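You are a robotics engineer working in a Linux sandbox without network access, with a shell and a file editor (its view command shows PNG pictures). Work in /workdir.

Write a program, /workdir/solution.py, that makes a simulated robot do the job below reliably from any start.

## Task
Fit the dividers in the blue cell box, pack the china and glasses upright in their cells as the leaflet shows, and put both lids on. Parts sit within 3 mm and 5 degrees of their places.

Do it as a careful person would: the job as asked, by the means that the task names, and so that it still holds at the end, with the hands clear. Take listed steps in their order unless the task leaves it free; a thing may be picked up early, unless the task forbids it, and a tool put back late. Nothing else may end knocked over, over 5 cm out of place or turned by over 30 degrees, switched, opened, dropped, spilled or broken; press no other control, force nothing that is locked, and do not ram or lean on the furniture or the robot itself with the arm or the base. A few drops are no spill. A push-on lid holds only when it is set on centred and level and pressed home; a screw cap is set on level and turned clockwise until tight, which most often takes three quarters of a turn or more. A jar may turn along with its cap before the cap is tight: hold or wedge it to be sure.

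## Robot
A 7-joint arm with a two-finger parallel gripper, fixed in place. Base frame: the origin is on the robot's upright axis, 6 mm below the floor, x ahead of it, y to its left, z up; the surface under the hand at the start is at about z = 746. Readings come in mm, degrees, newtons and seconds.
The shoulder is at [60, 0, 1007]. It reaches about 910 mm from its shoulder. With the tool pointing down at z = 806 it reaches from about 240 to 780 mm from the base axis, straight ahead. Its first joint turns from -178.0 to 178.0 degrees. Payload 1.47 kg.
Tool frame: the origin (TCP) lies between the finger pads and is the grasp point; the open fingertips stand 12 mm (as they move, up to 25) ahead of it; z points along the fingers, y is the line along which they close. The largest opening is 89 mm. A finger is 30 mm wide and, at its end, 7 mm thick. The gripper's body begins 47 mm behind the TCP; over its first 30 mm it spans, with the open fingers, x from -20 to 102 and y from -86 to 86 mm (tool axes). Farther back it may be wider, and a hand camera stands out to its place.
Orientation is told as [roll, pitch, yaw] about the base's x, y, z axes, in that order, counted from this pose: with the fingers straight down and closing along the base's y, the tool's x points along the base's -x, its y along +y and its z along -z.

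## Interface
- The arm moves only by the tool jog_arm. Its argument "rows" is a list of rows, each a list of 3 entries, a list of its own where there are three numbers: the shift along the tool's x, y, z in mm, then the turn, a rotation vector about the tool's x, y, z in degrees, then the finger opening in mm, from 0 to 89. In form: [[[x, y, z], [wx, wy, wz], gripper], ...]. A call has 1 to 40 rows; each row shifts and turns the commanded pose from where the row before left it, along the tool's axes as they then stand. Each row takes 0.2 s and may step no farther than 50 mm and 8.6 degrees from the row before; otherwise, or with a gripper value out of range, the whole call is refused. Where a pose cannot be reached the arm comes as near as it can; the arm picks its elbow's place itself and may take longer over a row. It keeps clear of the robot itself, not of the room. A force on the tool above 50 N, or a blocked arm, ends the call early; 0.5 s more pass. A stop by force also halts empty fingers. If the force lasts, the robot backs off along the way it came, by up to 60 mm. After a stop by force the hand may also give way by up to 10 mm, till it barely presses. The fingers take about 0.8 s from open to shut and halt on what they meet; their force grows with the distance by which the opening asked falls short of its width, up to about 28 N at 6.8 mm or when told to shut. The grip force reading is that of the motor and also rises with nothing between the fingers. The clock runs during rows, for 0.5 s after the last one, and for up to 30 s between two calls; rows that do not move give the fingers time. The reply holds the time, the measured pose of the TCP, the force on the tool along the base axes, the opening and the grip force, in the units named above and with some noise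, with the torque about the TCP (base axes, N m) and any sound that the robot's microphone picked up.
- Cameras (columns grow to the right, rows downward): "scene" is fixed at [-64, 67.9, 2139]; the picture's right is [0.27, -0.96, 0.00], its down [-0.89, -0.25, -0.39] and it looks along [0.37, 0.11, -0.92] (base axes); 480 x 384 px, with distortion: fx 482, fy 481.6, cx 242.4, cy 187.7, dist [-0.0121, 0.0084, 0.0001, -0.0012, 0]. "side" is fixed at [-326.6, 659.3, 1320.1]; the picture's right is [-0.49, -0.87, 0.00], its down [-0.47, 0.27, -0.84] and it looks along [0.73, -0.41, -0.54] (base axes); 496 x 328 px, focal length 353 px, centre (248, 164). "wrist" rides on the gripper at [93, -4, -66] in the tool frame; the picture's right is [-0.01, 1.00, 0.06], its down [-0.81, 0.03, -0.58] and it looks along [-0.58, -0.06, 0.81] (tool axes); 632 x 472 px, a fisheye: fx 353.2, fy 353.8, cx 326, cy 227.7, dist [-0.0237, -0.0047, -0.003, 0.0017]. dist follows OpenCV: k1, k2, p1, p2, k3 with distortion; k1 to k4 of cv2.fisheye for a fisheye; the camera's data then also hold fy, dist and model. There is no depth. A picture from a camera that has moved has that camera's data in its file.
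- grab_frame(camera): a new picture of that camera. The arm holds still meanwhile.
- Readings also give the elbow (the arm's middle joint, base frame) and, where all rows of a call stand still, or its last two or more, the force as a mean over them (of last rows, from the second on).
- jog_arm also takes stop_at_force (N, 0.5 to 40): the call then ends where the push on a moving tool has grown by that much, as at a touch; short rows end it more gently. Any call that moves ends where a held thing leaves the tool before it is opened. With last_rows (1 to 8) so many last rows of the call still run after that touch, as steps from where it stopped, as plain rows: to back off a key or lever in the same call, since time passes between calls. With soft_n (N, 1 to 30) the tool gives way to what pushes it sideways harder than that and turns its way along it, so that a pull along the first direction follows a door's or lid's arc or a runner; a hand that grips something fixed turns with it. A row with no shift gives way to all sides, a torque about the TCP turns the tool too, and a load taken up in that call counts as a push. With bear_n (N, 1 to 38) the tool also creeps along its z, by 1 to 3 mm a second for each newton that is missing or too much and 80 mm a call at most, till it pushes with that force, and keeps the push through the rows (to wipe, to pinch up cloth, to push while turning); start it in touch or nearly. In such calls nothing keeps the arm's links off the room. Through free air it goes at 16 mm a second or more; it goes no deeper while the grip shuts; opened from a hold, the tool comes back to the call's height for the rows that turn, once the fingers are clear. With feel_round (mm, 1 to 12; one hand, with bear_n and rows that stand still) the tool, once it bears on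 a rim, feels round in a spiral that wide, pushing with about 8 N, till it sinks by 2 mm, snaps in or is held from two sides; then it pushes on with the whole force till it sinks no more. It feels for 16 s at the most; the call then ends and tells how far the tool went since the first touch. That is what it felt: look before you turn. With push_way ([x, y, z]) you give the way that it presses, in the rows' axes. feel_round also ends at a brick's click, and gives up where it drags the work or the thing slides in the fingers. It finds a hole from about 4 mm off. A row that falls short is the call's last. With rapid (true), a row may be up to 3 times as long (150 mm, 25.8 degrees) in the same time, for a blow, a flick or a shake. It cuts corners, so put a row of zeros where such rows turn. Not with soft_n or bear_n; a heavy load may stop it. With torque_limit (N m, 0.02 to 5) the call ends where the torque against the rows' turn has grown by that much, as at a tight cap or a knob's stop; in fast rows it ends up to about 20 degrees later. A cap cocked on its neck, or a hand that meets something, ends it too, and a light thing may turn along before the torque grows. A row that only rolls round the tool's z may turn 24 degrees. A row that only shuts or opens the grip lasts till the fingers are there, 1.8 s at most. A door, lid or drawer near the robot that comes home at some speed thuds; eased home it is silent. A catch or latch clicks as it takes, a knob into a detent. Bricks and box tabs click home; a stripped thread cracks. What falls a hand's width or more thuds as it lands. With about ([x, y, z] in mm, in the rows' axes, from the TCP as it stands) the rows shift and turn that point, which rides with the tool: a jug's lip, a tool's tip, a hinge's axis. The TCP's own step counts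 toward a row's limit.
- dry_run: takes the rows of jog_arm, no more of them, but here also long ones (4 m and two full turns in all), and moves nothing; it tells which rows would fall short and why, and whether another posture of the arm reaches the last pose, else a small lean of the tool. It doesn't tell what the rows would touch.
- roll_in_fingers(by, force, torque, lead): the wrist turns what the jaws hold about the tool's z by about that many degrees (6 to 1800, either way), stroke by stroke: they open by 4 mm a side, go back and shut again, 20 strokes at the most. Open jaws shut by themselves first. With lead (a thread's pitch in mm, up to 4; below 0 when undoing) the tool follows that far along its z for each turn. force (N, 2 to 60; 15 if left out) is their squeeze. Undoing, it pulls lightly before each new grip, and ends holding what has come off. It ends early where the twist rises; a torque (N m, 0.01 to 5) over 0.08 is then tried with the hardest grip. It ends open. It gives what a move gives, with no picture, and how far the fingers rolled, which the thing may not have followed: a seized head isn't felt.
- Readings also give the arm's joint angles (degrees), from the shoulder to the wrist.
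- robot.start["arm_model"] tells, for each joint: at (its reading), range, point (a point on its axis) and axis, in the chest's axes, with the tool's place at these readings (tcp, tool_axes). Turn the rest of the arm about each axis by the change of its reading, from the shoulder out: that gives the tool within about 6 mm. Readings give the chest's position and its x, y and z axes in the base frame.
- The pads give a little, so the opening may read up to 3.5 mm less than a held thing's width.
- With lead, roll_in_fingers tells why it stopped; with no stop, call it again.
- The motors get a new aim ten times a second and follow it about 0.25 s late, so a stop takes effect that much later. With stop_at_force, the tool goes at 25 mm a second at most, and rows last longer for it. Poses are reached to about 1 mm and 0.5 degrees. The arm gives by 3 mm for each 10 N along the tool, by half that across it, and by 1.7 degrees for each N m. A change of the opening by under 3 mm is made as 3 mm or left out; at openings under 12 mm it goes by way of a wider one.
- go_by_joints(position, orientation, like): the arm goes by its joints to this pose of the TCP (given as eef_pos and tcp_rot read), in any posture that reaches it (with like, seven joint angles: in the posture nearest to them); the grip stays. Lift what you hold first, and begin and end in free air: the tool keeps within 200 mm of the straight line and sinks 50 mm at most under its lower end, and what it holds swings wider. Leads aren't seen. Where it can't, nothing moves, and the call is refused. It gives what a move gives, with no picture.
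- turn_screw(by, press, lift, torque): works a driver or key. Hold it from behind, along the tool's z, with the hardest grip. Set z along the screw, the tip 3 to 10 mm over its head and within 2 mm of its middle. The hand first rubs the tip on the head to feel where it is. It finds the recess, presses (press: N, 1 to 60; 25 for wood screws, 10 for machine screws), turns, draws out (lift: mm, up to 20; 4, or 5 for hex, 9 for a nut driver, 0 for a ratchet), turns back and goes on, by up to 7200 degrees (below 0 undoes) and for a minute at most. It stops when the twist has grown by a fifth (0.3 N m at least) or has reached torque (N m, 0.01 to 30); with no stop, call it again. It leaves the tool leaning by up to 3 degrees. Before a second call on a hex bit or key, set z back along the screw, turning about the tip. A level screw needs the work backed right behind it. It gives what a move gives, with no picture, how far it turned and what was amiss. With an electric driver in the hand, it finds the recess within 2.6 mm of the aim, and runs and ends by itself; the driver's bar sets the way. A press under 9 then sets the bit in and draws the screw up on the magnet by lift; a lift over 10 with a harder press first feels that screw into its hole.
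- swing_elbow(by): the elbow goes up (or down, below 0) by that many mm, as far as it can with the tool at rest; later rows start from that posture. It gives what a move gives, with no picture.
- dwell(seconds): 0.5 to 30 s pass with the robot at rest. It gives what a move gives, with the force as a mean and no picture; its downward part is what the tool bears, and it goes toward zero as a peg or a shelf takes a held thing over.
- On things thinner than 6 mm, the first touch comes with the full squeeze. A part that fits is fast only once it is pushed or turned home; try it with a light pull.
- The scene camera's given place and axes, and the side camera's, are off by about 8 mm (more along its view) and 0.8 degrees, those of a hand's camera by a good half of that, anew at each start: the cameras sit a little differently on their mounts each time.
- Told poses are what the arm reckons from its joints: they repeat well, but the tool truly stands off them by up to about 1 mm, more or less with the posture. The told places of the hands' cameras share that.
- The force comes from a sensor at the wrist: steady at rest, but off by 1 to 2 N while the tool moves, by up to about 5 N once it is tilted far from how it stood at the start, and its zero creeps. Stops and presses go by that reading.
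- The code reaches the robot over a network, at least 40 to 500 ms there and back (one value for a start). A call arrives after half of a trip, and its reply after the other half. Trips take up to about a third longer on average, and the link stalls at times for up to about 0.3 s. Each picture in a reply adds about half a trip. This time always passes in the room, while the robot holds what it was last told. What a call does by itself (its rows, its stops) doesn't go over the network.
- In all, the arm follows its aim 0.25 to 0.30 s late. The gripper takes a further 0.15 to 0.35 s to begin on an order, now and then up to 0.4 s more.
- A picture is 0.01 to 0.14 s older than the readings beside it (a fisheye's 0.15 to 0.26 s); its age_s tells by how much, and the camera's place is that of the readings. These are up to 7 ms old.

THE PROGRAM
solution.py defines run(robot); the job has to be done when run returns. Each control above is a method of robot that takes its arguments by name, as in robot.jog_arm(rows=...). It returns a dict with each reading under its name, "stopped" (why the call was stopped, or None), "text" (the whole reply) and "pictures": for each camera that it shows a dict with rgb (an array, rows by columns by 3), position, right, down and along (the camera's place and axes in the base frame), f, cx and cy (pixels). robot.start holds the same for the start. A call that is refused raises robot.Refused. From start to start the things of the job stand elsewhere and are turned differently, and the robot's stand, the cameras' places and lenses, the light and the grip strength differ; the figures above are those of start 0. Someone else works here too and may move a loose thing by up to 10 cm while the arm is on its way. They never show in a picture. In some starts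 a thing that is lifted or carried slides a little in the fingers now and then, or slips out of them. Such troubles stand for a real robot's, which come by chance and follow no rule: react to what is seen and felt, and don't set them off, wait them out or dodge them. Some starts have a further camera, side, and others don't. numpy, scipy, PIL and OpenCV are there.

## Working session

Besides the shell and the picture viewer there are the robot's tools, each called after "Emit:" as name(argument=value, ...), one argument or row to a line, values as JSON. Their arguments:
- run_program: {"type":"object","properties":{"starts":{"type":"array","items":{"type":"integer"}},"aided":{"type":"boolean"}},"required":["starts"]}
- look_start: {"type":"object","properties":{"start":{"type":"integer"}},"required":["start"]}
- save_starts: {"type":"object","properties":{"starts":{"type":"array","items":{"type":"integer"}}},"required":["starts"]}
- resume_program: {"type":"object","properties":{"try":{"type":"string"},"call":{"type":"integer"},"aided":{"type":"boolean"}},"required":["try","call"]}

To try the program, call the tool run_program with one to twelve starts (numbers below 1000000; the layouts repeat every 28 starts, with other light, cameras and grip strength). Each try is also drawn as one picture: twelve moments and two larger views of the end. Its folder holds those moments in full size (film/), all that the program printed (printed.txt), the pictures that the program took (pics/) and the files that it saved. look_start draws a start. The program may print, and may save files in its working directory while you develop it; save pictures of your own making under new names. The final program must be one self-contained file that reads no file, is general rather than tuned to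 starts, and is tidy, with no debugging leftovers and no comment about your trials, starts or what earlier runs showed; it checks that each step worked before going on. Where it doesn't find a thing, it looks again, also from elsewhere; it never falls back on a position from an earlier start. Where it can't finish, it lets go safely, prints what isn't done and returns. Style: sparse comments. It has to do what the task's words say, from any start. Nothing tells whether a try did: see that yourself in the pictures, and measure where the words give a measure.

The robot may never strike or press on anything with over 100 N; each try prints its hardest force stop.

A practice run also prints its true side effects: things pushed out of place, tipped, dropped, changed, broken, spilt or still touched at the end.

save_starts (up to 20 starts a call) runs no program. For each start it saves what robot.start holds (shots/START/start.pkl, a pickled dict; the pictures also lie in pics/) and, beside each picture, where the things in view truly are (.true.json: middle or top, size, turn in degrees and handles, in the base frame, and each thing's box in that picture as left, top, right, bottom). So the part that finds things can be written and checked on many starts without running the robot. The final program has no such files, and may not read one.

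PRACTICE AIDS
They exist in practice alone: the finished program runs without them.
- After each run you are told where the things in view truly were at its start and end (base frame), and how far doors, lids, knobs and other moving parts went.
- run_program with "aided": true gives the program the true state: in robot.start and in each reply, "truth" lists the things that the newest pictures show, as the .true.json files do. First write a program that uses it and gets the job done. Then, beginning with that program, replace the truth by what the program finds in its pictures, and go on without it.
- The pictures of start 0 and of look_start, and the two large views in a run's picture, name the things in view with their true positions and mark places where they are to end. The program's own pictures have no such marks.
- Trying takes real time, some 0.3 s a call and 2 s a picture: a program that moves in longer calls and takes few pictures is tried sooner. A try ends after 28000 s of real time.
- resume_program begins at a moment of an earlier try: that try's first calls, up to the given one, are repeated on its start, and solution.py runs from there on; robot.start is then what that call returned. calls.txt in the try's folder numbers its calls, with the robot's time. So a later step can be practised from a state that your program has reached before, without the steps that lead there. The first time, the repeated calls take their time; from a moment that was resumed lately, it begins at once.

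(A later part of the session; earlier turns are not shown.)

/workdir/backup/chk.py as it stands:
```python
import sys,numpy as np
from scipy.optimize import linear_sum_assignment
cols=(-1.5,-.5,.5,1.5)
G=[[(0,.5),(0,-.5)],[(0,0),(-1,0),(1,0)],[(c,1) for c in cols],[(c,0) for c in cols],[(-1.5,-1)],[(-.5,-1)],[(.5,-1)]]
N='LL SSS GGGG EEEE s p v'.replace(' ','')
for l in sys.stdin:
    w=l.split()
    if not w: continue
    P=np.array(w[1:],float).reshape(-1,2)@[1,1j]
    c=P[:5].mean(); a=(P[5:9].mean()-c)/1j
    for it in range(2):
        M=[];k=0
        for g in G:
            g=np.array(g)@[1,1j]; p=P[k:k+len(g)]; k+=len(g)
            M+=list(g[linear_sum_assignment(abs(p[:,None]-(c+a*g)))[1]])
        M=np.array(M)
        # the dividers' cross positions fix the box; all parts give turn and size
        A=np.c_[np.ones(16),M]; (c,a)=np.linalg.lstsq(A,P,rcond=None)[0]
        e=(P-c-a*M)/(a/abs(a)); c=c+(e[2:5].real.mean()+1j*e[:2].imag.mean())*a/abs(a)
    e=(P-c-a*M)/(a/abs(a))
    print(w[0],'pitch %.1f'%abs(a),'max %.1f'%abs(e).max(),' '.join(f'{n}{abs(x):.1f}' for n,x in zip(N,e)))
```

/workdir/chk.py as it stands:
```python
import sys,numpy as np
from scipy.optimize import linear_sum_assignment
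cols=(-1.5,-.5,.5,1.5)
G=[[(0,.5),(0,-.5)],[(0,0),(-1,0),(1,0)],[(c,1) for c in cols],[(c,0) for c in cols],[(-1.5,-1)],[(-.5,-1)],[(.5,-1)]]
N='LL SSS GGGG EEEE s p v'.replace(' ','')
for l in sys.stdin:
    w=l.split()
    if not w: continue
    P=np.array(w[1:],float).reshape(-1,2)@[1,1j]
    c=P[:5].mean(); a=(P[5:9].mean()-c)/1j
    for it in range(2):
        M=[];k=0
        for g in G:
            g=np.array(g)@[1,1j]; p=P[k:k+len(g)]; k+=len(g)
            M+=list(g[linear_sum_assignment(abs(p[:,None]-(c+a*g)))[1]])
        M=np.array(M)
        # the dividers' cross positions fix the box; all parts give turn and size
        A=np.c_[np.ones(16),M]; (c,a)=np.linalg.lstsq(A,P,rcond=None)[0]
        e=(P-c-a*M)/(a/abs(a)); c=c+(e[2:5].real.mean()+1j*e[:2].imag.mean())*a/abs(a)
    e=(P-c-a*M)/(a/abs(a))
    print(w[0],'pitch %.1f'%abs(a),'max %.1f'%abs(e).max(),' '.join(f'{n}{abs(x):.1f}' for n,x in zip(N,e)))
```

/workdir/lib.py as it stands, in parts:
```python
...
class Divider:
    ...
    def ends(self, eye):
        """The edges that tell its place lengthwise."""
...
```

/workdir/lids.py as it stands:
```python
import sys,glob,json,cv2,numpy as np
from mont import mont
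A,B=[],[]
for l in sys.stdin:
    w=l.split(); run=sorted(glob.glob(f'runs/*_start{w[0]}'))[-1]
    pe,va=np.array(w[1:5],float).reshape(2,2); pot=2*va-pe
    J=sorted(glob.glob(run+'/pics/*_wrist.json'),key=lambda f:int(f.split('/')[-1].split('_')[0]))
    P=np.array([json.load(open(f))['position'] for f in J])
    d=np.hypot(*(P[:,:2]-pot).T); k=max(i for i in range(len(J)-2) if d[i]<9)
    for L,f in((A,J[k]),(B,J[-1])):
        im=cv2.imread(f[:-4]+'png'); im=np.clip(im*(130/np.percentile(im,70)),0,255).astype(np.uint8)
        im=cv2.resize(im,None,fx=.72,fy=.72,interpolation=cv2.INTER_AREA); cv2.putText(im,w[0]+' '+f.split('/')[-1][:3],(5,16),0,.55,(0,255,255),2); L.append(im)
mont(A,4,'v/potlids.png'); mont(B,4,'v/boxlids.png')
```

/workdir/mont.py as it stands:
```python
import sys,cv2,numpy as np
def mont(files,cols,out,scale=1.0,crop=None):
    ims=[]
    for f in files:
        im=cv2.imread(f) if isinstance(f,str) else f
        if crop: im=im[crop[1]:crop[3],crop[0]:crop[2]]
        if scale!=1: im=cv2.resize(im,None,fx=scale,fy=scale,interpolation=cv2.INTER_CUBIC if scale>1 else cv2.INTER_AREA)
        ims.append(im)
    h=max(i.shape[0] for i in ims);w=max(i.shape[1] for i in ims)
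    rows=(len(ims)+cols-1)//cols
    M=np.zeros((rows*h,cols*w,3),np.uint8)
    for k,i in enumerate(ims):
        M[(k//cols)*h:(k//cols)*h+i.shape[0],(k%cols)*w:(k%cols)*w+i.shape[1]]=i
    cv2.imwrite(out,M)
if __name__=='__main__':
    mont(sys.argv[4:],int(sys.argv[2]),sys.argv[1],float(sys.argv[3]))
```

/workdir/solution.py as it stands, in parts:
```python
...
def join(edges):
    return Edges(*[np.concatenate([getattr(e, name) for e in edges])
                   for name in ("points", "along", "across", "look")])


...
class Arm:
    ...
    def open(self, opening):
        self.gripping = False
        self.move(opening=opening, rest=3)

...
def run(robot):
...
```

View /workdir/v/potlids.png

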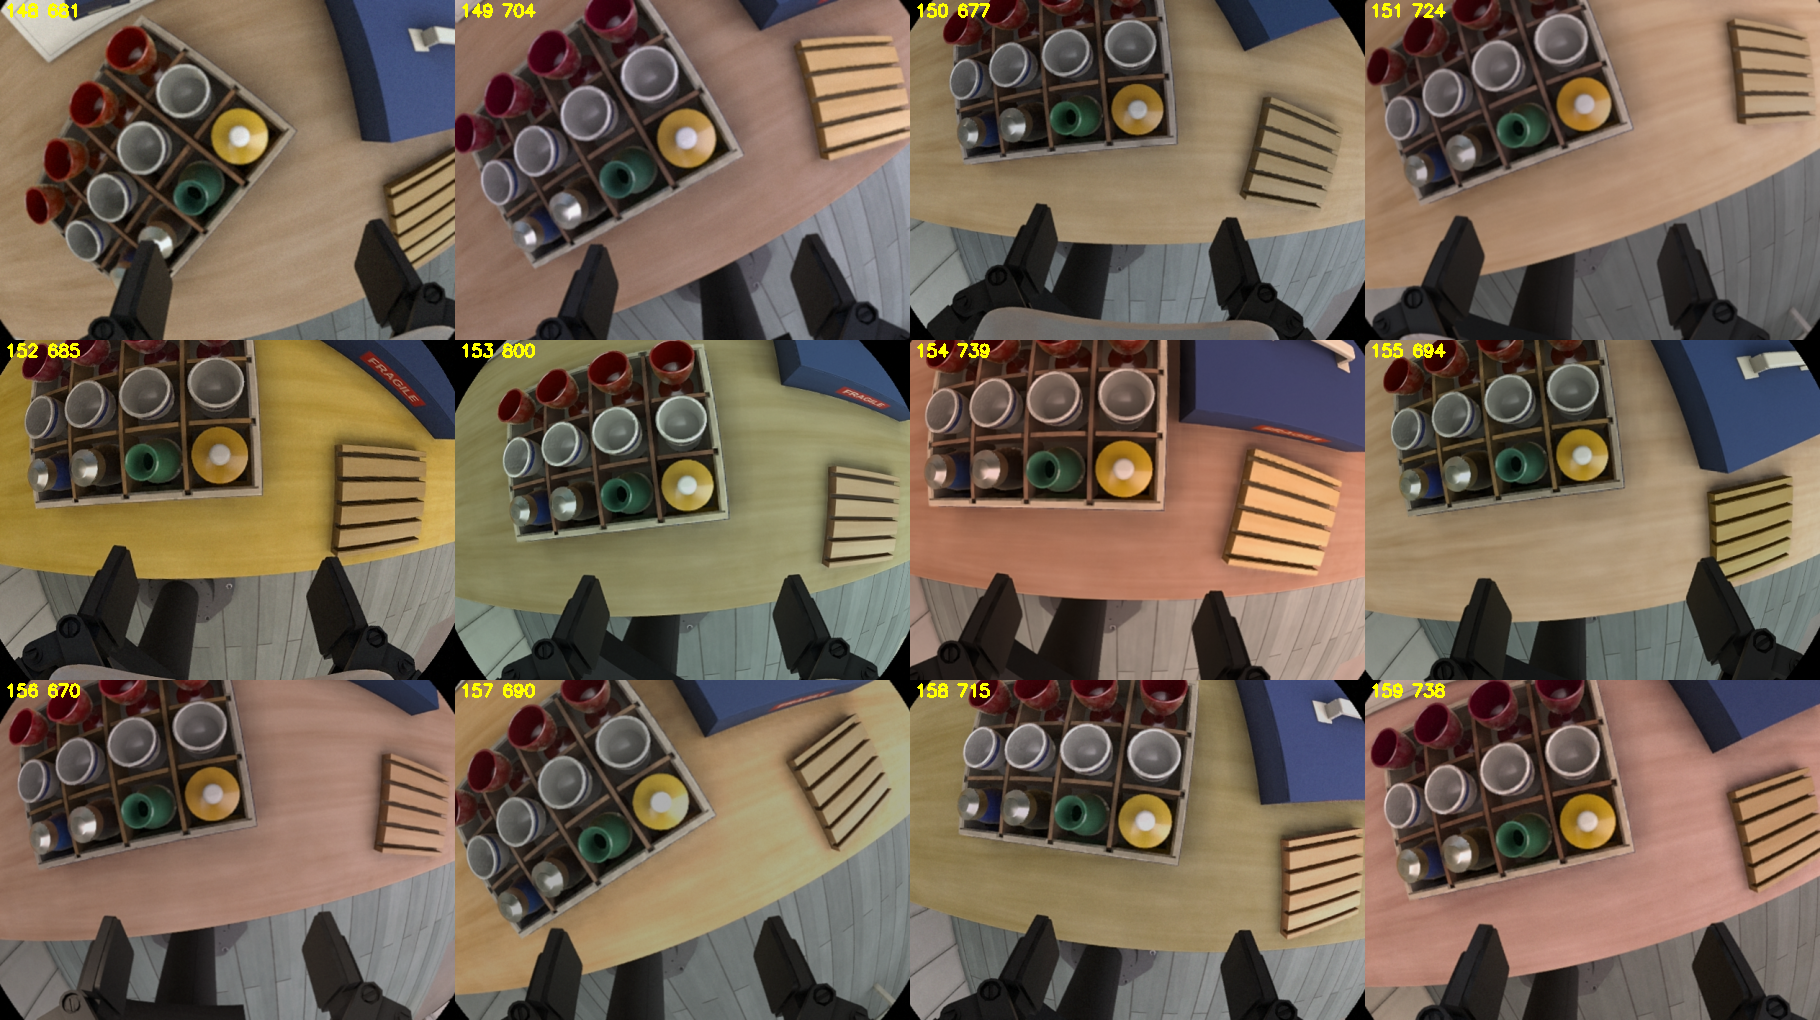

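View /workdir/v/boxlids.png

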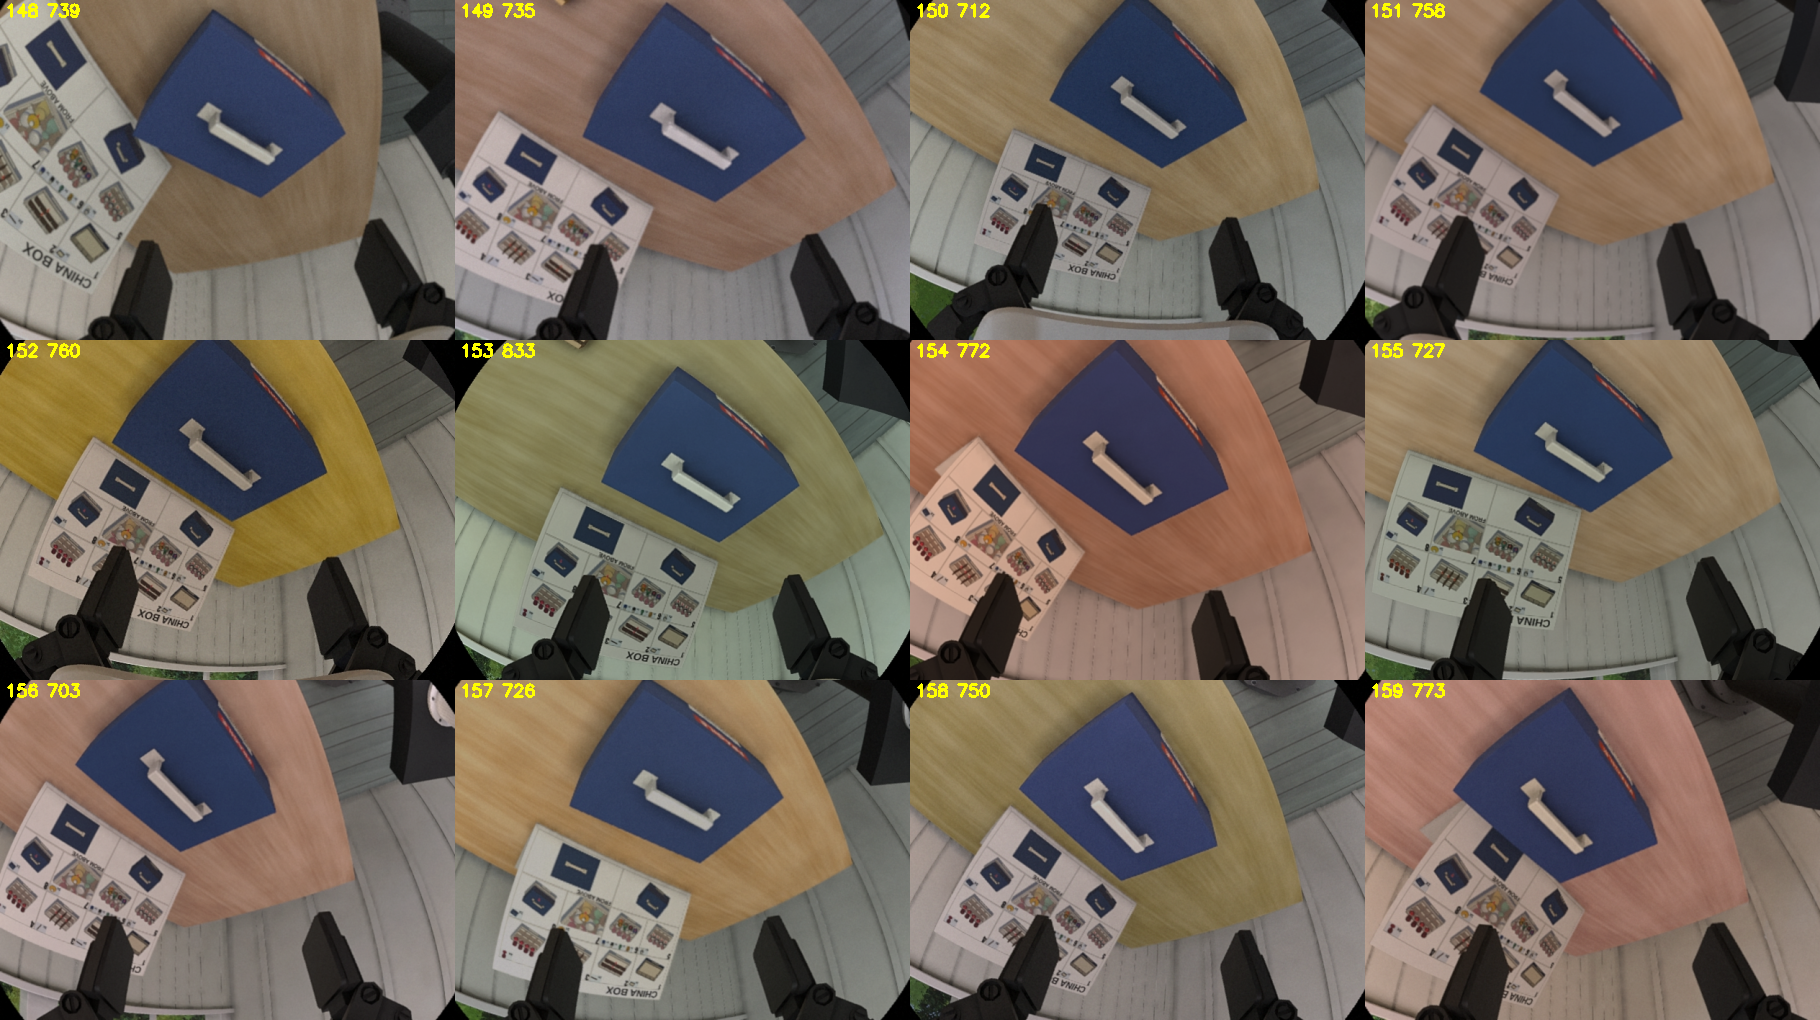

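```bash
cd /workdir && head -5 runs/041_start153/calls.txt | cut -c1-250; for r in runs/041_*; do echo "$r: $(grep -ci 'left the tool' $r/calls.txt) left, $(grep -ci 'thud' $r/calls.txt) thud"; done; cut -d' ' -f3- runs/041_start153/calls.txt | sed 's/[0-9.-]\+/N/g' | sort | uniq -c | sort -rn | head; cat runs/041_start153/pics/800_wrist.json | head -40; python3 - <<'EOF'
import glob,cv2
from mont import mont
ims=[]
for r in sorted(glob.glob('runs/041_*')):
    im=cv2.imread(sorted(glob.glob(r+'/film/11_*'))[0]); print(im.shape)
    im=cv2.resize(im,(480,int(480*im.shape[0]/im.shape[1])),interpolation=cv2.INTER_AREA); cv2.putText(im,r[-3:],(5,40),0,.6,(0,255,255),2); ims.append(im)
mont(ims,4,'v/ends.png')
EOF
```

```text
1 1.1 s jog_arm
2 3.0 s go_by_joints
3 5.0 s jog_arm
4 5.8 s jog_arm
5 5.9 s grab_frame
runs/041_start148: 0 left, 0 thud
runs/041_start149: 0 left, 0 thud
runs/041_start150: 0 left, 0 thud
runs/041_start151: 0 left, 0 thud
runs/041_start152: 0 left, 0 thud
runs/041_start153: 0 left, 0 thud
runs/041_start154: 0 left, 0 thud
runs/041_start155: 0 left, 0 thud
runs/041_start156: 0 left, 0 thud
runs/041_start157: 0 left, 0 thud
runs/041_start158: 0 left, 0 thud
runs/041_start159: 0 left, 0 thud
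    576 s jog_arm
    191 s grab_frame
      9 s go_by_joints
      2 s dwell
{"position": [436.8, 221.0, 996.1], "right": [0.6537, -0.7563, -0.0271], "down": [-0.7457, -0.6498, 0.1475], "along": [-0.1291, -0.0762, -0.9887], "f": 331.3, "cx": 315.7, "cy": 250.2, "fy": 331.8, "dist": [-0.0324, -0.0098, -0.003, 0.0015], "model": "fisheye", "age_s": 0.205}(400, 640, 3)
(400, 640, 3)
(400, 640, 3)
(400, 640, 3)
(400, 640, 3)
(400, 640, 3)
(400, 640, 3)
(400, 640, 3)
(400, 640, 3)
(400, 640, 3)
(400, 640, 3)
(400, 640, 3)
```

```bash
cd /workdir && for r in runs/041_*; do echo "$r: $(grep dwell $r/calls.txt | tr '\n' ';')"; done
```

```text
runs/041_start148: 
runs/041_start149: 
runs/041_start150: 
runs/041_start151: 
runs/041_start152: 
runs/041_start153: 565 978.8 s dwell;589 1020.5 s dwell;
runs/041_start154: 
runs/041_start155: 
runs/041_start156: 
runs/041_start157: 
runs/041_start158: 
runs/041_start159: 330 608.7 s dwell;
```

View /workdir/v/ends.png

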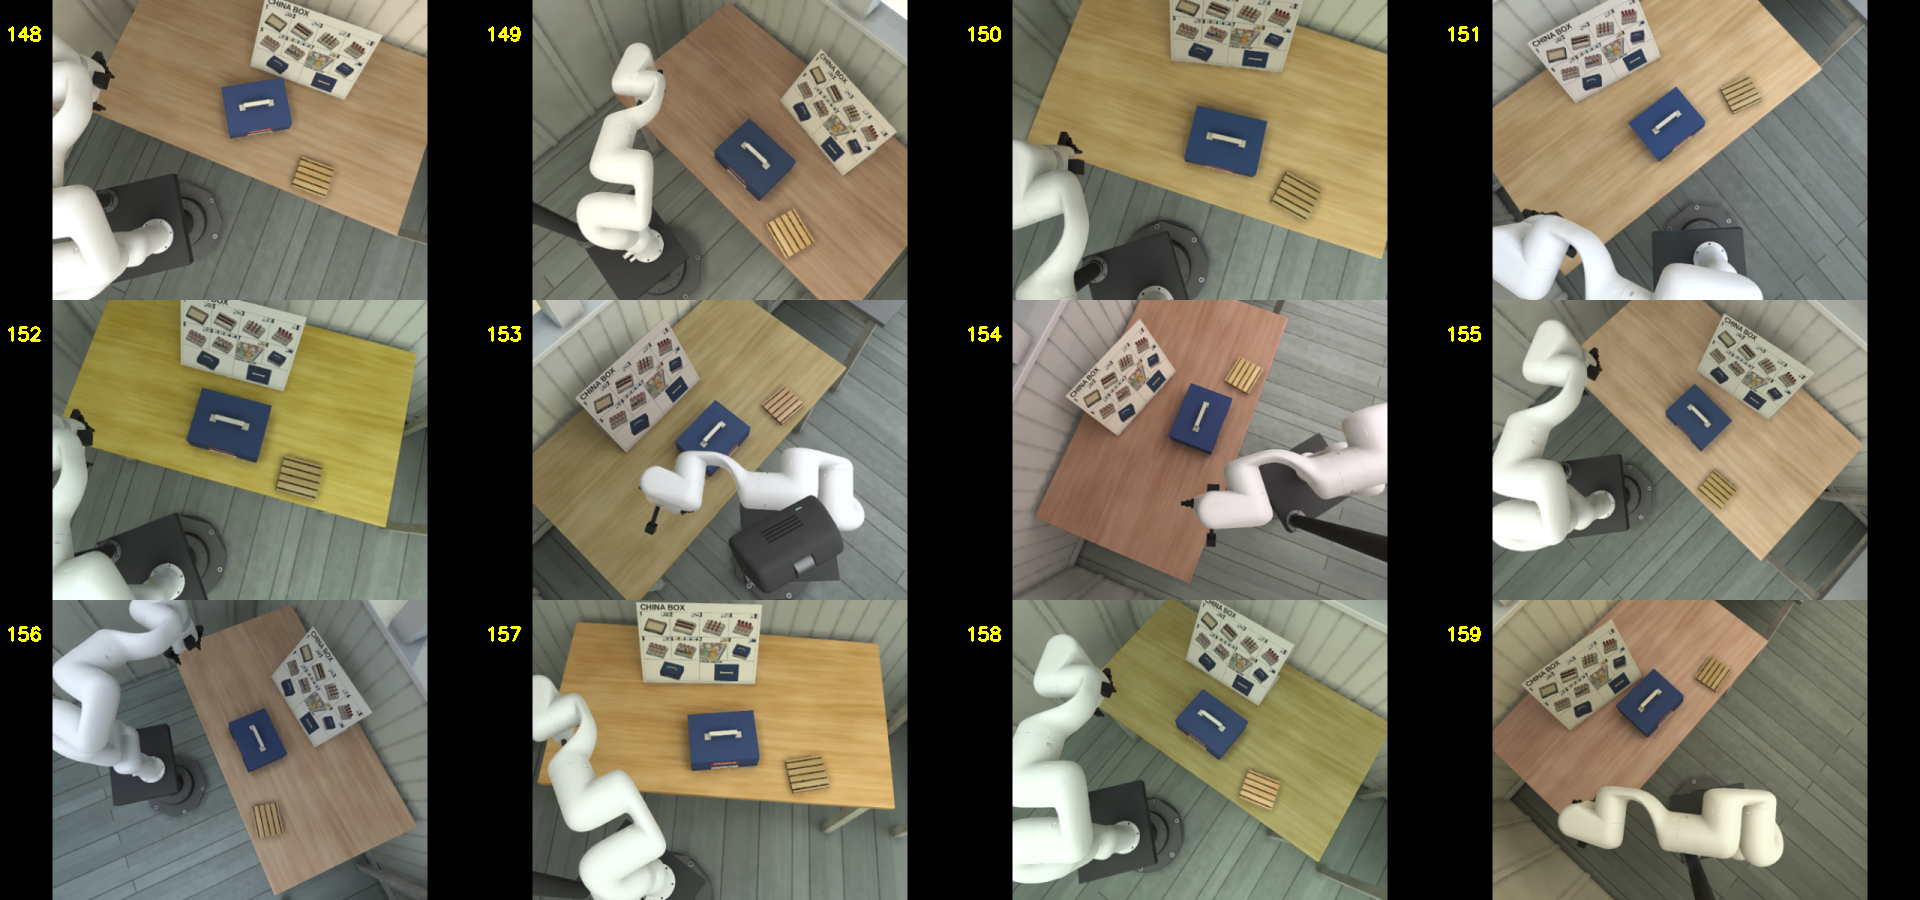

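```bash
cd /workdir && python3 - <<'EOF'
import glob,cv2,numpy as np
from mont import mont
ims=[]
for run in('runs/041_start153','runs/041_start159'):
    C=[l.split() for l in open(run+'/calls.txt')]
    G=[int(c[0]) for c in C if c[-1]=='grab_frame']
    P=sorted(glob.glob(run+'/pics/*_wrist.png'),key=lambda f:int(f.split('/')[-1].split('_')[0])); print(len(G),len(P)); P=P[-len(G):]
    for d in [int(c[0]) for c in C if c[-1]=='dwell']:
        k=int(np.searchsorted(G,d)); print(run,d,[' '.join(c) for c in C[d-5:d+4]])
        for j in(k-1,k,k+1,k+3):
            im=cv2.resize(cv2.imread(P[j]),None,fx=.7,fy=.7,interpolation=cv2.INTER_AREA); cv2.putText(im,f'{run[-3:]} call {G[j]}',(5,16),0,.55,(0,255,255),2); ims.append(im)
mont(ims,4,'v/slips.png')
EOF
grep -n "#" solution.py | grep -v -- "-----"; grep -n "open(\|pickle\|note(\|truth" solution.py; grep -n "print(" solution.py
```

```text
191 192
runs/041_start153 565 ['561 967.9 s grab_frame', '562 973.0 s jog_arm', '563 973.1 s grab_frame', '564 976.7 s jog_arm', '565 978.8 s dwell', '566 983.2 s jog_arm', '567 984.0 s jog_arm', '568 984.1 s grab_frame', '569 986.3 s jog_arm']
runs/041_start153 589 ['585 1013.6 s jog_arm', '586 1015.4 s jog_arm', '587 1015.5 s grab_frame', '588 1018.4 s jog_arm', '589 1020.5 s dwell', '590 1021.7 s jog_arm', '591 1031.1 s jog_arm', '592 1032.0 s jog_arm', '593 1032.0 s grab_frame']
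179 180
runs/041_start159 330 ['326 599.4 s jog_arm', '327 601.1 s jog_arm', '328 601.2 s grab_frame', '329 606.5 s jog_arm', '330 608.7 s dwell', '331 613.0 s jog_arm', '332 613.8 s jog_arm', '333 614.0 s grab_frame', '334 616.2 s jog_arm']
583:        # At the end of the arm's reach only the pads' far corners get past the axis.
1556:            # From between the fingers a divider's two edges are easily taken for each other.
1776:            # Dividers and the box lid may have dropped home; the look that follows tells.
1088:    def open(self, opening):
1561:            arm.open(max(opening, arm.gap + 7))
1681:        arm.open(self.release_gap(thing))
1634:    def footprint(self):
1657:            arm.settle(target.shifted(lift), self.footprint(), step=5, stop_at_force=6)
1659:                arm.settle(target.shifted(UP * 3), self.footprint(), step=4, stop_at_force=3)
1756:            arm.settle((goal @ hold.inverse()).shifted(UP * 2), self.footprint(), step=2, stop_at_force=8)
1769:            print(f"The {thing.shape.name} may be more than 3 mm off its place.")
1841:            print("Stopped:", str(trouble) or trouble.__doc__)
1843:        print("Not packed:", ", ".join(shape.name for shape, _ in packer.todo))
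```

View /workdir/v/slips.png

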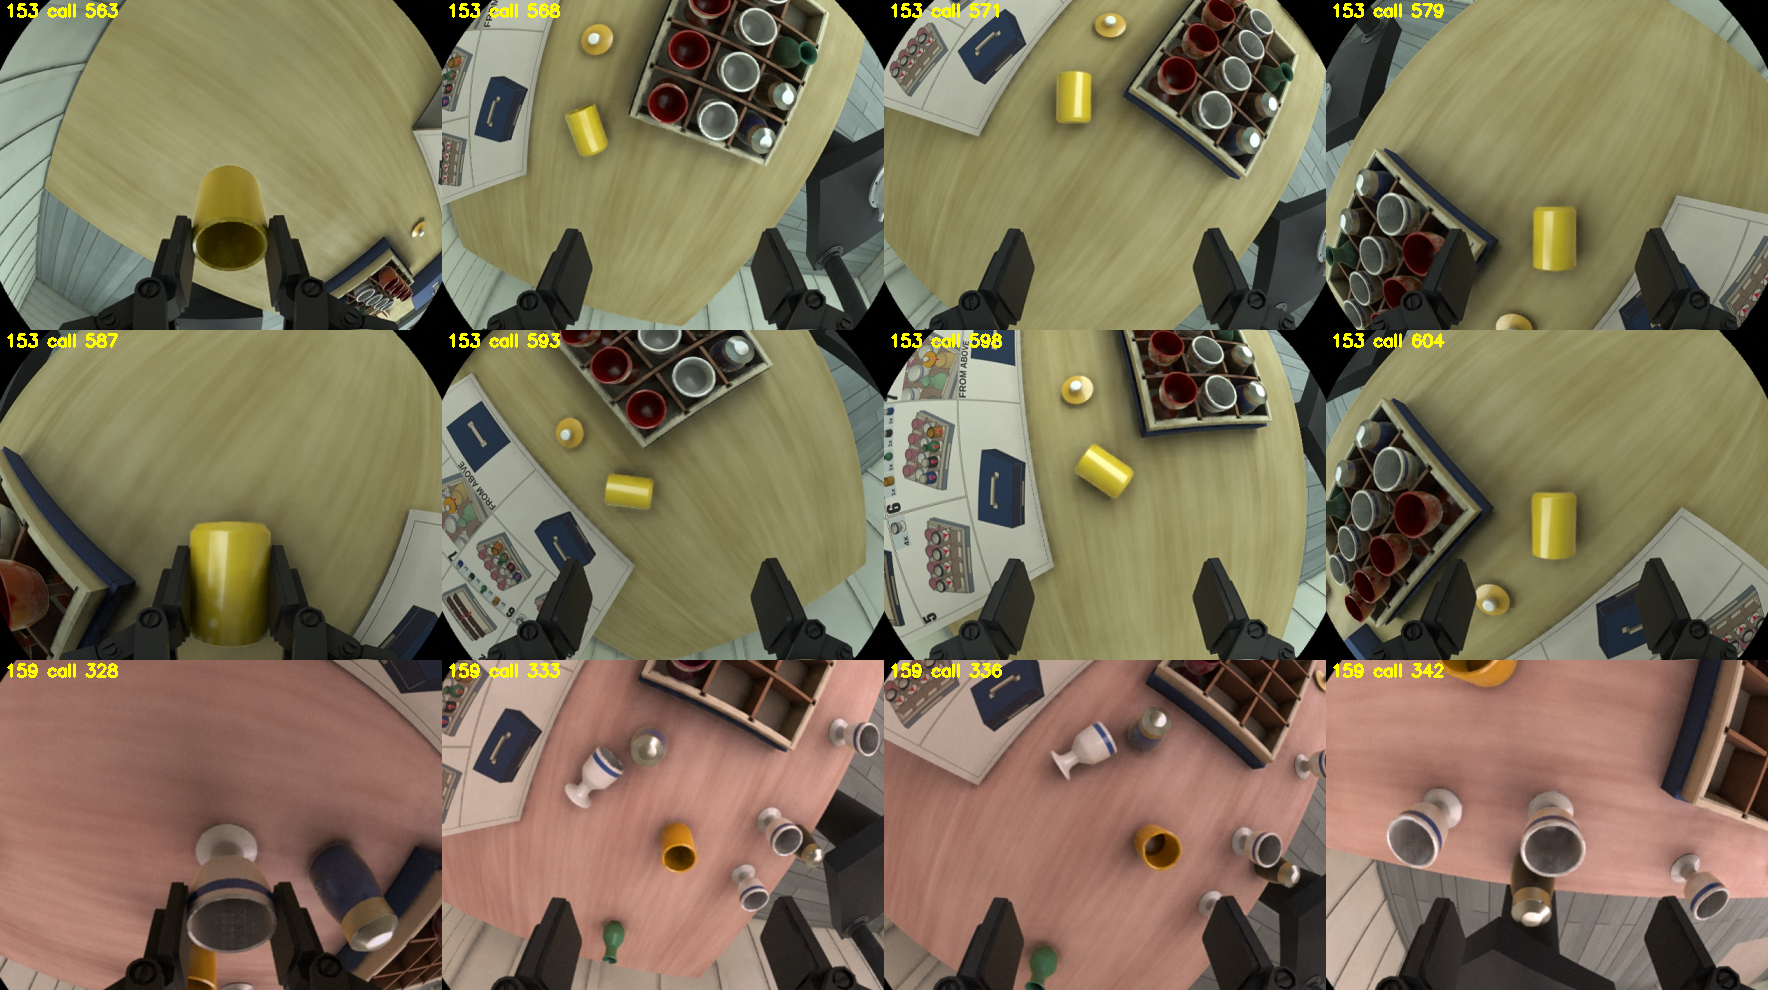

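Emit:
run_program(
  starts=[160,161,162,163,164,165,166,167],
)

```text
start 160: the program ran to its end; ended at 1195 s after 666 calls; force stops 0; side effects: none; picture: runs/042_start160/film.png
truly, at the start (base frame, mm): long divider middle [715.0, 13.0, 765.0], turned 139.0 degrees; long divider middle [682.0, -25.0, 765.0], turned 139.0 degrees; short divider middle [698.0, -6.0, 765.0], turned 139.0 degrees; short divider middle [665.0, -44.0, 765.0], turned 139.0 degrees; short divider middle [649.0, -63.0, 765.0], turned 139.0 degrees; cordial glass middle [177.0, 502.0, 775.0], turned -130.0 degrees; cordial glass middle [361.0, 410.0, 775.0], turned -39.0 degrees; cordial glass middle [353.0, 348.0, 775.0], turned 74.0 degrees; cordial glass middle [528.0, 430.0, 775.0], turned 64.0 degrees; egg cup middle [348.0, 532.0, 769.0], turned -131.0 degrees; egg cup middle [354.0, 242.0, 769.0], turned 86.0 degrees; egg cup middle [277.0, 496.0, 769.0], turned -74.0 degrees; egg cup middle [436.0, 145.0, 769.0], turned -19.0 degrees; salt shaker middle [398.0, 462.0, 773.0], turned 148.0 degrees; pepper shaker middle [719.0, 331.0, 773.0], turned 142.0 degrees; posy vase middle [291.0, 361.0, 776.0], turned -133.0 degrees
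truly, at the end (base frame, mm): long divider middle [578.0, 259.0, 764.0], turned 134.0 degrees; long divider middle [538.0, 222.0, 764.0], turned 134.0 degrees; short divider middle [558.0, 240.0, 764.0], turned -137.0 degrees; short divider middle [520.0, 280.0, 764.0], turned -136.0 degrees; short divider middle [595.0, 201.0, 764.0], turned -136.0 degrees; cordial glass middle [654.0, 218.0, 780.0], turned 118.0 degrees; cordial glass middle [542.0, 337.0, 780.0], turned -61.0 degrees; cordial glass middle [579.0, 297.0, 780.0], turned 6.0 degrees; cordial glass middle [616.0, 258.0, 780.0], turned 11.0 degrees; egg cup middle [577.0, 221.0, 773.0], turned 160.0 degrees; egg cup middle [615.0, 182.0, 773.0], turned 138.0 degrees; egg cup middle [502.0, 300.0, 773.0], turned -96.0 degrees; egg cup middle [539.0, 260.0, 773.0], turned 138.0 degrees; salt shaker middle [463.0, 262.0, 778.0], turned 126.0 degrees; pepper shaker middle [498.0, 223.0, 778.0], turned 134.0 degrees; posy vase middle [537.0, 183.0, 781.0], turned -171.0 degrees

start 161: the program ran to its end; ended at 1057 s after 645 calls; force stops 0; side effects: none; picture: runs/042_start161/film.png
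truly, at the start (base frame, mm): long divider middle [693.0, -19.0, 777.0], turned 140.0 degrees; long divider middle [658.0, -61.0, 777.0], turned 140.0 degrees; short divider middle [675.0, -40.0, 777.0], turned 140.0 degrees; short divider middle [640.0, -82.0, 777.0], turned 140.0 degrees; short divider middle [622.0, -103.0, 777.0], turned 140.0 degrees; cordial glass middle [347.0, 375.0, 788.0], turned -164.0 degrees; cordial glass middle [192.0, 517.0, 788.0], turned -127.0 degrees; cordial glass middle [127.0, 408.0, 788.0], turned 45.0 degrees; cordial glass middle [246.0, 404.0, 788.0], turned 33.0 degrees; egg cup middle [135.0, 490.0, 780.0], turned -83.0 degrees; egg cup middle [348.0, 172.0, 780.0], turned 172.0 degrees; egg cup middle [181.0, 615.0, 780.0], turned -57.0 degrees; egg cup middle [361.0, 619.0, 780.0], turned -167.0 degrees; salt shaker middle [559.0, 376.0, 786.0], turned -148.0 degrees; pepper shaker middle [205.0, 324.0, 786.0], turned -7.0 degrees; posy vase middle [381.0, 504.0, 788.0], turned 69.0 degrees
truly, at the end (base frame, mm): long divider middle [517.0, 254.0, 776.0], turned -44.0 degrees; long divider middle [475.0, 211.0, 776.0], turned 136.0 degrees; short divider middle [496.0, 233.0, 776.0], turned -134.0 degrees; short divider middle [539.0, 191.0, 776.0], turned -134.0 degrees; short divider middle [453.0, 274.0, 776.0], turned -134.0 degrees; cordial glass middle [559.0, 255.0, 793.0], turned 141.0 degrees; cordial glass middle [602.0, 214.0, 793.0], turned 162.0 degrees; cordial glass middle [474.0, 337.0, 793.0], turned 8.0 degrees; cordial glass middle [516.0, 296.0, 793.0], turned -31.0 degrees; egg cup middle [476.0, 253.0, 786.0], turned -167.0 degrees; egg cup middle [561.0, 172.0, 786.0], turned -123.0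 degrees; egg cup middle [433.0, 296.0, 786.0], turned -97.0 degrees; egg cup middle [517.0, 212.0, 786.0], turned 119.0 degrees; salt shaker middle [392.0, 252.0, 791.0], turned -144.0 degrees; pepper shaker middle [434.0, 211.0, 791.0], turned -47.0 degrees; posy vase middle [476.0, 169.0, 794.0], turned 35.0 degrees

start 162: the program ran to its end; ended at 1224 s after 672 calls; force stops 0; side effects: none; picture: runs/042_start162/film.png
truly, at the start (base frame, mm): long divider middle [675.0, 17.0, 775.0], turned 134.0 degrees; long divider middle [638.0, -20.0, 775.0], turned 134.0 degrees; short divider middle [657.0, -2.0, 775.0], turned 134.0 degrees; short divider middle [619.0, -38.0, 775.0], turned 134.0 degrees; short divider middle [600.0, -56.0, 775.0], turned 134.0 degrees; cordial glass middle [474.0, 566.0, 786.0], turned -179.0 degrees; cordial glass middle [359.0, 484.0, 786.0], turned -113.0 degrees; cordial glass middle [162.0, 555.0, 786.0], turned 132.0 degrees; cordial glass middle [418.0, 507.0, 786.0], turned 63.0 degrees; egg cup middle [276.0, 301.0, 779.0], turned -20.0 degrees; egg cup middle [227.0, 521.0, 779.0], turned -66.0 degrees; egg cup middle [252.0, 392.0, 779.0], turned -172.0 degrees; egg cup middle [432.0, 631.0, 779.0], turned 180.0 degrees; salt shaker middle [518.0, 460.0, 784.0], turned 76.0 degrees; pepper shaker middle [185.0, 370.0, 784.0], turned -66.0 degrees; posy vase middle [152.0, 455.0, 786.0], turned 14.0 degrees
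truly, at the end (base frame, mm): long divider middle [526.0, 250.0, 774.0], turned -86.0 degrees; long divider middle [469.0, 246.0, 774.0], turned 94.0 degrees; short divider middle [497.0, 248.0, 774.0], turned -176.0 degrees; short divider middle [493.0, 304.0, 774.0], turned -176.0 degrees; short divider middle [501.0, 192.0, 774.0], turned -176.0 degrees; cordial glass middle [560.0, 167.0, 791.0], turned -178.0 degrees; cordial glass middle [549.0, 336.0, 791.0], turned -142.0 degrees; cordial glass middle [556.0, 224.0, 791.0], turned 103.0 degrees; cordial glass middle [551.0, 281.0, 791.0], turned 64.0 degrees; egg cup middle [495.0, 277.0, 784.0], turned -18.0 degrees; egg cup middle [499.0, 220.0, 784.0], turned -2.0 degrees; egg cup middle [492.0, 332.0, 784.0], turned 129.0 degrees; egg cup middle [504.0, 163.0, 784.0], turned 75.0 degrees; salt shaker middle [435.0, 329.0, 789.0], turned 61.0 degrees; pepper shaker middle [439.0, 273.0, 789.0], turned -95.0 degrees; posy vase middle [443.0, 216.0, 791.0], turned -32.0 degrees

start 163: the program ran to its end; ended at 1488 s after 716 calls; force stops 0; side effects: none; picture: runs/042_start163/film.png
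truly, at the start (base frame, mm): long divider middle [666.0, 99.0, 768.0], turned 144.0 degrees; long divider middle [636.0, 57.0, 768.0], turned 144.0 degrees; short divider middle [651.0, 78.0, 768.0], turned 144.0 degrees; short divider middle [620.0, 37.0, 768.0], turned 144.0 degrees; short divider middle [605.0, 16.0, 768.0], turned 144.0 degrees; cordial glass middle [222.0, 589.0, 779.0], turned -64.0 degrees; cordial glass middle [371.0, 571.0, 779.0], turned 20.0 degrees; cordial glass middle [240.0, 485.0, 779.0], turned 67.0 degrees; cordial glass middle [89.0, 463.0, 779.0], turned 95.0 degrees; egg cup middle [334.0, 520.0, 772.0], turned -109.0 degrees; egg cup middle [139.0, 547.0, 772.0], turned -4.0 degrees; egg cup middle [-43.0, 670.0, 772.0], turned -75.0 degrees; egg cup middle [156.0, 422.0, 772.0], turned 168.0 degrees; salt shaker middle [180.0, 346.0, 777.0], turned 70.0 degrees; pepper shaker middle [551.0, 483.0, 777.0], turned -45.0 degrees; posy vase middle [84.0, 676.0, 779.0], turned 62.0 degrees
truly, at the end (base frame, mm): long divider middle [446.0, 390.0, 767.0], turned 138.0 degrees; long divider middle [410.0, 349.0, 767.0], turned 138.0 degrees; short divider middle [428.0, 369.0, 767.0], turned -132.0 degrees; short divider middle [469.0, 332.0, 767.0], turned -132.0 degrees; short divider middle [386.0, 405.0, 767.0], turned -132.0 degrees; cordial glass middle [445.0, 428.0, 784.0], turned -142.0 degrees; cordial glass middle [527.0, 355.0, 784.0], turned -57.0 degrees; cordial glass middle [486.0, 392.0, 784.0], turned -11.0 degrees; cordial glass middle [403.0, 465.0, 784.0], turned 63.0 degrees; egg cup middle [366.0, 424.0, 777.0], turned -126.0 degrees; egg cup middle [449.0, 352.0, 777.0], turned 9.0 degrees; egg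 cup middle [408.0, 388.0, 777.0], turned -78.0 degrees; egg cup middle [490.0, 315.0, 777.0], turned 90.0 degrees; salt shaker middle [330.0, 383.0, 782.0], turned 52.0 degrees; pepper shaker middle [371.0, 346.0, 782.0], turned 27.0 degrees; posy vase middle [413.0, 310.0, 784.0], turned 15.0 degrees

start 164: the program ran to its end; ended at 1097 s after 642 calls; force stops 0; side effects: none; picture: runs/042_start164/film.png
truly, at the start (base frame, mm): long divider middle [689.0, 16.0, 769.0], turned 147.0 degrees; long divider middle [659.0, -30.0, 769.0], turned 147.0 degrees; short divider middle [674.0, -7.0, 769.0], turned 147.0 degrees; short divider middle [644.0, -53.0, 769.0], turned 147.0 degrees; short divider middle [629.0, -77.0, 769.0], turned 147.0 degrees; cordial glass middle [364.0, 656.0, 780.0], turned -3.0 degrees; cordial glass middle [602.0, 442.0, 780.0], turned -76.0 degrees; cordial glass middle [234.0, 476.0, 780.0], turned -45.0 degrees; cordial glass middle [275.0, 734.0, 780.0], turned 160.0 degrees; egg cup middle [384.0, 479.0, 773.0], turned -48.0 degrees; egg cup middle [400.0, 546.0, 773.0], turned 51.0 degrees; egg cup middle [477.0, 467.0, 773.0], turned -81.0 degrees; egg cup middle [64.0, 516.0, 773.0], turned -119.0 degrees; salt shaker middle [431.0, 125.0, 778.0], turned -152.0 degrees; pepper shaker middle [289.0, 556.0, 778.0], turned -120.0 degrees; posy vase middle [347.0, 207.0, 781.0], turned -180.0 degrees
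truly, at the end (base frame, mm): long divider middle [577.0, 303.0, 768.0], turned -35.0 degrees; long divider middle [543.0, 255.0, 768.0], turned 145.0 degrees; short divider middle [559.0, 279.0, 768.0], turned -125.0 degrees; short divider middle [608.0, 245.0, 768.0], turned -125.0 degrees; short divider middle [511.0, 314.0, 768.0], turned -125.0 degrees; cordial glass middle [570.0, 344.0, 786.0], turned -62.0 degrees; cordial glass middle [619.0, 310.0, 786.0], turned -105.0 degrees; cordial glass middle [523.0, 378.0, 786.0], turned -74.0 degrees; cordial glass middle [666.0, 275.0, 786.0], turned 81.0 degrees; egg cup middle [488.0, 332.0, 778.0], turned -47.0 degrees; egg cup middle [584.0, 263.0, 778.0], turned 97.0 degrees; egg cup middle [535.0, 296.0, 778.0], turned -118.0 degrees; egg cup middle [634.0, 228.0, 778.0], turned -103.0 degrees; salt shaker middle [453.0, 282.0, 783.0], turned -136.0 degrees; pepper shaker middle [502.0, 248.0, 783.0], turned -164.0 degrees; posy vase middle [550.0, 213.0, 786.0], turned 166.0 degrees

start 165: the program ran to its end; ended at 1130 s after 682 calls; force stops 0; side effects: none; picture: runs/042_start165/film.png
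truly, at the start (base frame, mm): long divider middle [672.0, 192.0, 775.0], turned 137.0 degrees; long divider middle [638.0, 154.0, 775.0], turned 137.0 degrees; short divider middle [655.0, 173.0, 775.0], turned 137.0 degrees; short divider middle [620.0, 135.0, 775.0], turned 137.0 degrees; short divider middle [603.0, 117.0, 775.0], turned 137.0 degrees; cordial glass middle [298.0, 363.0, 785.0], turned 111.0 degrees; cordial glass middle [418.0, 225.0, 785.0], turned -69.0 degrees; cordial glass middle [345.0, 499.0, 785.0], turned -54.0 degrees; cordial glass middle [274.0, 552.0, 785.0], turned 140.0 degrees; egg cup middle [341.0, 654.0, 779.0], turned 28.0 degrees; egg cup middle [22.0, 585.0, 779.0], turned 20.0 degrees; egg cup middle [424.0, 590.0, 779.0], turned -120.0 degrees; egg cup middle [253.0, 462.0, 779.0], turned 121.0 degrees; salt shaker middle [271.0, 654.0, 783.0], turned -90.0 degrees; pepper shaker middle [227.0, 583.0, 783.0], turned -122.0 degrees; posy vase middle [132.0, 633.0, 786.0], turned 61.0 degrees
truly, at the end (base frame, mm): long divider middle [503.0, 403.0, 774.0], turned 137.0 degrees; long divider middle [466.0, 363.0, 774.0], turned 137.0 degrees; short divider middle [484.0, 383.0, 774.0], turned -133.0 degrees; short divider middle [444.0, 421.0, 774.0], turned -133.0 degrees; short divider middle [525.0, 345.0, 774.0], turned -133.0 degrees; cordial glass middle [501.0, 443.0, 790.0], turned 157.0 degrees; cordial glass middle [462.0, 479.0, 790.0], turned -53.0 degrees; cordial glass middle [542.0, 405.0, 790.0], turned -126.0 degrees; cordial glass middle [583.0, 367.0, 790.0], turned 36.0 degrees; egg cup middle [546.0, 327.0, 783.0], turned -40.0 degrees; egg cup middle [506.0, 365.0, 783.0], turned 22.0 degrees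; egg cup middle [424.0, 440.0, 783.0], turned -133.0 degrees; egg cup middle [464.0, 402.0, 783.0], turned 152.0 degrees; salt shaker middle [386.0, 399.0, 788.0], turned -118.0 degrees; pepper shaker middle [427.0, 361.0, 788.0], turned -150.0 degrees; posy vase middle [467.0, 324.0, 791.0], turned 17.0 degrees

start 166: the program ran to its end; ended at 1353 s after 715 calls; force stops 0; side effects: none; picture: runs/042_start166/film.png
truly, at the start (base frame, mm): long divider middle [309.0, -701.0, 769.0], turned 70.0 degrees; long divider middle [263.0, -684.0, 769.0], turned 70.0 degrees; short divider middle [286.0, -692.0, 769.0], turned 70.0 degrees; short divider middle [239.0, -676.0, 769.0], turned 70.0 degrees; short divider middle [216.0, -667.0, 769.0], turned 70.0 degrees; cordial glass middle [584.0, -70.0, 779.0], turned 117.0 degrees; cordial glass middle [634.0, -110.0, 779.0], turned 116.0 degrees; cordial glass middle [558.0, -587.0, 779.0], turned -104.0 degrees; cordial glass middle [726.0, -122.0, 779.0], turned -163.0 degrees; egg cup middle [623.0, -247.0, 772.0], turned 20.0 degrees; egg cup middle [511.0, 87.0, 772.0], turned 58.0 degrees; egg cup middle [581.0, -353.0, 772.0], turned -62.0 degrees; egg cup middle [517.0, -3.0, 772.0], turned -84.0 degrees; salt shaker middle [444.0, -74.0, 777.0], turned 144.0 degrees; pepper shaker middle [491.0, -136.0, 777.0], turned 15.0 degrees; posy vase middle [555.0, -215.0, 779.0], turned -154.0 degrees
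truly, at the end (base frame, mm): long divider middle [400.0, -450.0, 768.0], turned 50.0 degrees; long divider middle [359.0, -415.0, 768.0], turned 50.0 degrees; short divider middle [380.0, -432.0, 768.0], turned 140.0 degrees; short divider middle [345.0, -473.0, 768.0], turned 140.0 degrees; short divider middle [414.0, -392.0, 768.0], turned -40.0 degrees; cordial glass middle [472.0, -407.0, 784.0], turned 76.0 degrees; cordial glass middle [404.0, -489.0, 784.0], turned 29.0 degrees; cordial glass middle [368.0, -528.0, 784.0], turned -161.0 degrees; cordial glass middle [437.0, -447.0, 784.0], turned 108.0 degrees; egg cup middle [329.0, -494.0, 777.0], turned 54.0 degrees; egg cup middle [432.0, -372.0, 777.0], turned 1.0 degrees; egg cup middle [362.0, -454.0, 777.0], turned -117.0 degrees; egg cup middle [398.0, -413.0, 777.0], turned -170.0 degrees; salt shaker middle [391.0, -337.0, 781.0], turned 103.0 degrees; pepper shaker middle [356.0, -378.0, 781.0], turned -41.0 degrees; posy vase middle [322.0, -419.0, 784.0], turned 143.0 degrees

start 167: the program ran to its end; ended at 1218 s after 704 calls; force stops 0; side effects: none; picture: runs/042_start167/film.png
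truly, at the start (base frame, mm): long divider middle [617.0, 125.0, 777.0], turned 144.0 degrees; long divider middle [585.0, 81.0, 777.0], turned 144.0 degrees; short divider middle [601.0, 103.0, 777.0], turned 144.0 degrees; short divider middle [569.0, 60.0, 777.0], turned 144.0 degrees; short divider middle [554.0, 38.0, 777.0], turned 144.0 degrees; cordial glass middle [558.0, 464.0, 788.0], turned -173.0 degrees; cordial glass middle [223.0, 463.0, 788.0], turned 81.0 degrees; cordial glass middle [404.0, 685.0, 788.0], turned -86.0 degrees; cordial glass middle [345.0, 238.0, 788.0], turned -59.0 degrees; egg cup middle [437.0, 588.0, 780.0], turned 52.0 degrees; egg cup middle [264.0, 522.0, 780.0], turned 47.0 degrees; egg cup middle [-66.0, 552.0, 780.0], turned -127.0 degrees; egg cup middle [13.0, 654.0, 780.0], turned 144.0 degrees; salt shaker middle [270.0, 315.0, 785.0], turned -52.0 degrees; pepper shaker middle [256.0, 642.0, 785.0], turned 130.0 degrees; posy vase middle [124.0, 471.0, 788.0], turned -24.0 degrees
truly, at the end (base frame, mm): long divider middle [478.0, 364.0, 776.0], turned 120.0 degrees; long divider middle [429.0, 335.0, 776.0], turned -60.0 degrees; short divider middle [453.0, 349.0, 776.0], turned -150.0 degrees; short divider middle [425.0, 399.0, 776.0], turned -150.0 degrees; short divider middle [481.0, 299.0, 776.0], turned -151.0 degrees; cordial glass middle [517.0, 354.0, 793.0], turned -132.0 degrees; cordial glass middle [490.0, 404.0, 793.0], turned 92.0 degrees; cordial glass middle [546.0, 303.0, 793.0], turned -60.0 degrees; cordial glass middle [461.0, 453.0, 793.0], turned -49.0 degrees; egg cup middle [496.0, 274.0, 785.0], turned 78.0 degrees; egg cup middle [440.0, 375.0, 785.0], turned 58.0 degrees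; egg cup middle [468.0, 324.0, 785.0], turned -143.0 degrees; egg cup middle [411.0, 425.0, 785.0], turned 80.0 degrees; salt shaker middle [360.0, 397.0, 791.0], turned -56.0 degrees; pepper shaker middle [389.0, 346.0, 791.0], turned 100.0 degrees; posy vase middle [417.0, 295.0, 793.0], turned -74.0 degrees
```

```bash
cd /workdir && cat > /tmp/e42.txt <<'EOF'
160 578 259 538 222 558 240 520 280 595 201 654 218 542 337 579 297 616 258 577 221 615 182 502 300 539 260 463 262 498 223 537 183
161 517 254 475 211 496 233 539 191 453 274 559 255 602 214 474 337 516 296 476 253 561 172 433 296 517 212 392 252 434 211 476 169
162 526 250 469 246 497 248 493 304 501 192 560 167 549 336 556 224 551 281 495 277 499 220 492 332 504 163 435 329 439 273 443 216
163 446 390 410 349 428 369 469 332 386 405 445 428 527 355 486 392 403 465 366 424 449 352 408 388 490 315 330 383 371 346 413 310
164 577 303 543 255 559 279 608 245 511 314 570 344 619 310 523 378 666 275 488 332 584 263 535 296 634 228 453 282 502 248 550 213
165 503 403 466 363 484 383 444 421 525 345 501 443 462 479 542 405 583 367 546 327 506 365 424 440 464 402 386 399 427 361 467 324
166 400 -450 359 -415 380 -432 345 -473 414 -392 472 -407 404 -489 368 -528 437 -447 329 -494 432 -372 362 -454 398 -413 391 -337 356 -378 322 -419
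167 478 364 429 335 453 349 425 399 481 299 517 354 490 404 546 303 461 453 496 274 440 375 468 324 411 425 360 397 389 346 417 295
EOF
python3 chk.py < /tmp/e42.txt | cut -c1-24; sed -i 's/fx=.72,fy=.72/fx=.55,fy=.55/; s/^mont(A.*/mont(A+B,4,"v\/lids.png")/' lids.py; awk '{print $1,$(NF-3),$(NF-2),$(NF-1),$NF}' /tmp/e42.txt | python3 lids.py; for r in runs/042_*; do echo "$r: $(cat $r/printed.txt) $(grep dwell $r/calls.txt | tr '\n' ';')"; done; ls v/lids.png
```

```text
160 pitch 54.5 max 1.6 L
161 pitch 59.3 max 1.8 L
162 pitch 56.6 max 1.3 L
163 pitch 55.1 max 1.3 L
164 pitch 59.2 max 2.3 L
165 pitch 55.2 max 1.5 L
166 pitch 53.4 max 2.0 L
167 pitch 57.7 max 1.7 L
runs/042_start160:  
runs/042_start161:  
runs/042_start162:  
runs/042_start163:  648 1340.0 s dwell;
runs/042_start164:  
runs/042_start165:  
runs/042_start166:  
runs/042_start167:  503 895.3 s dwell;
v/lids.png
```

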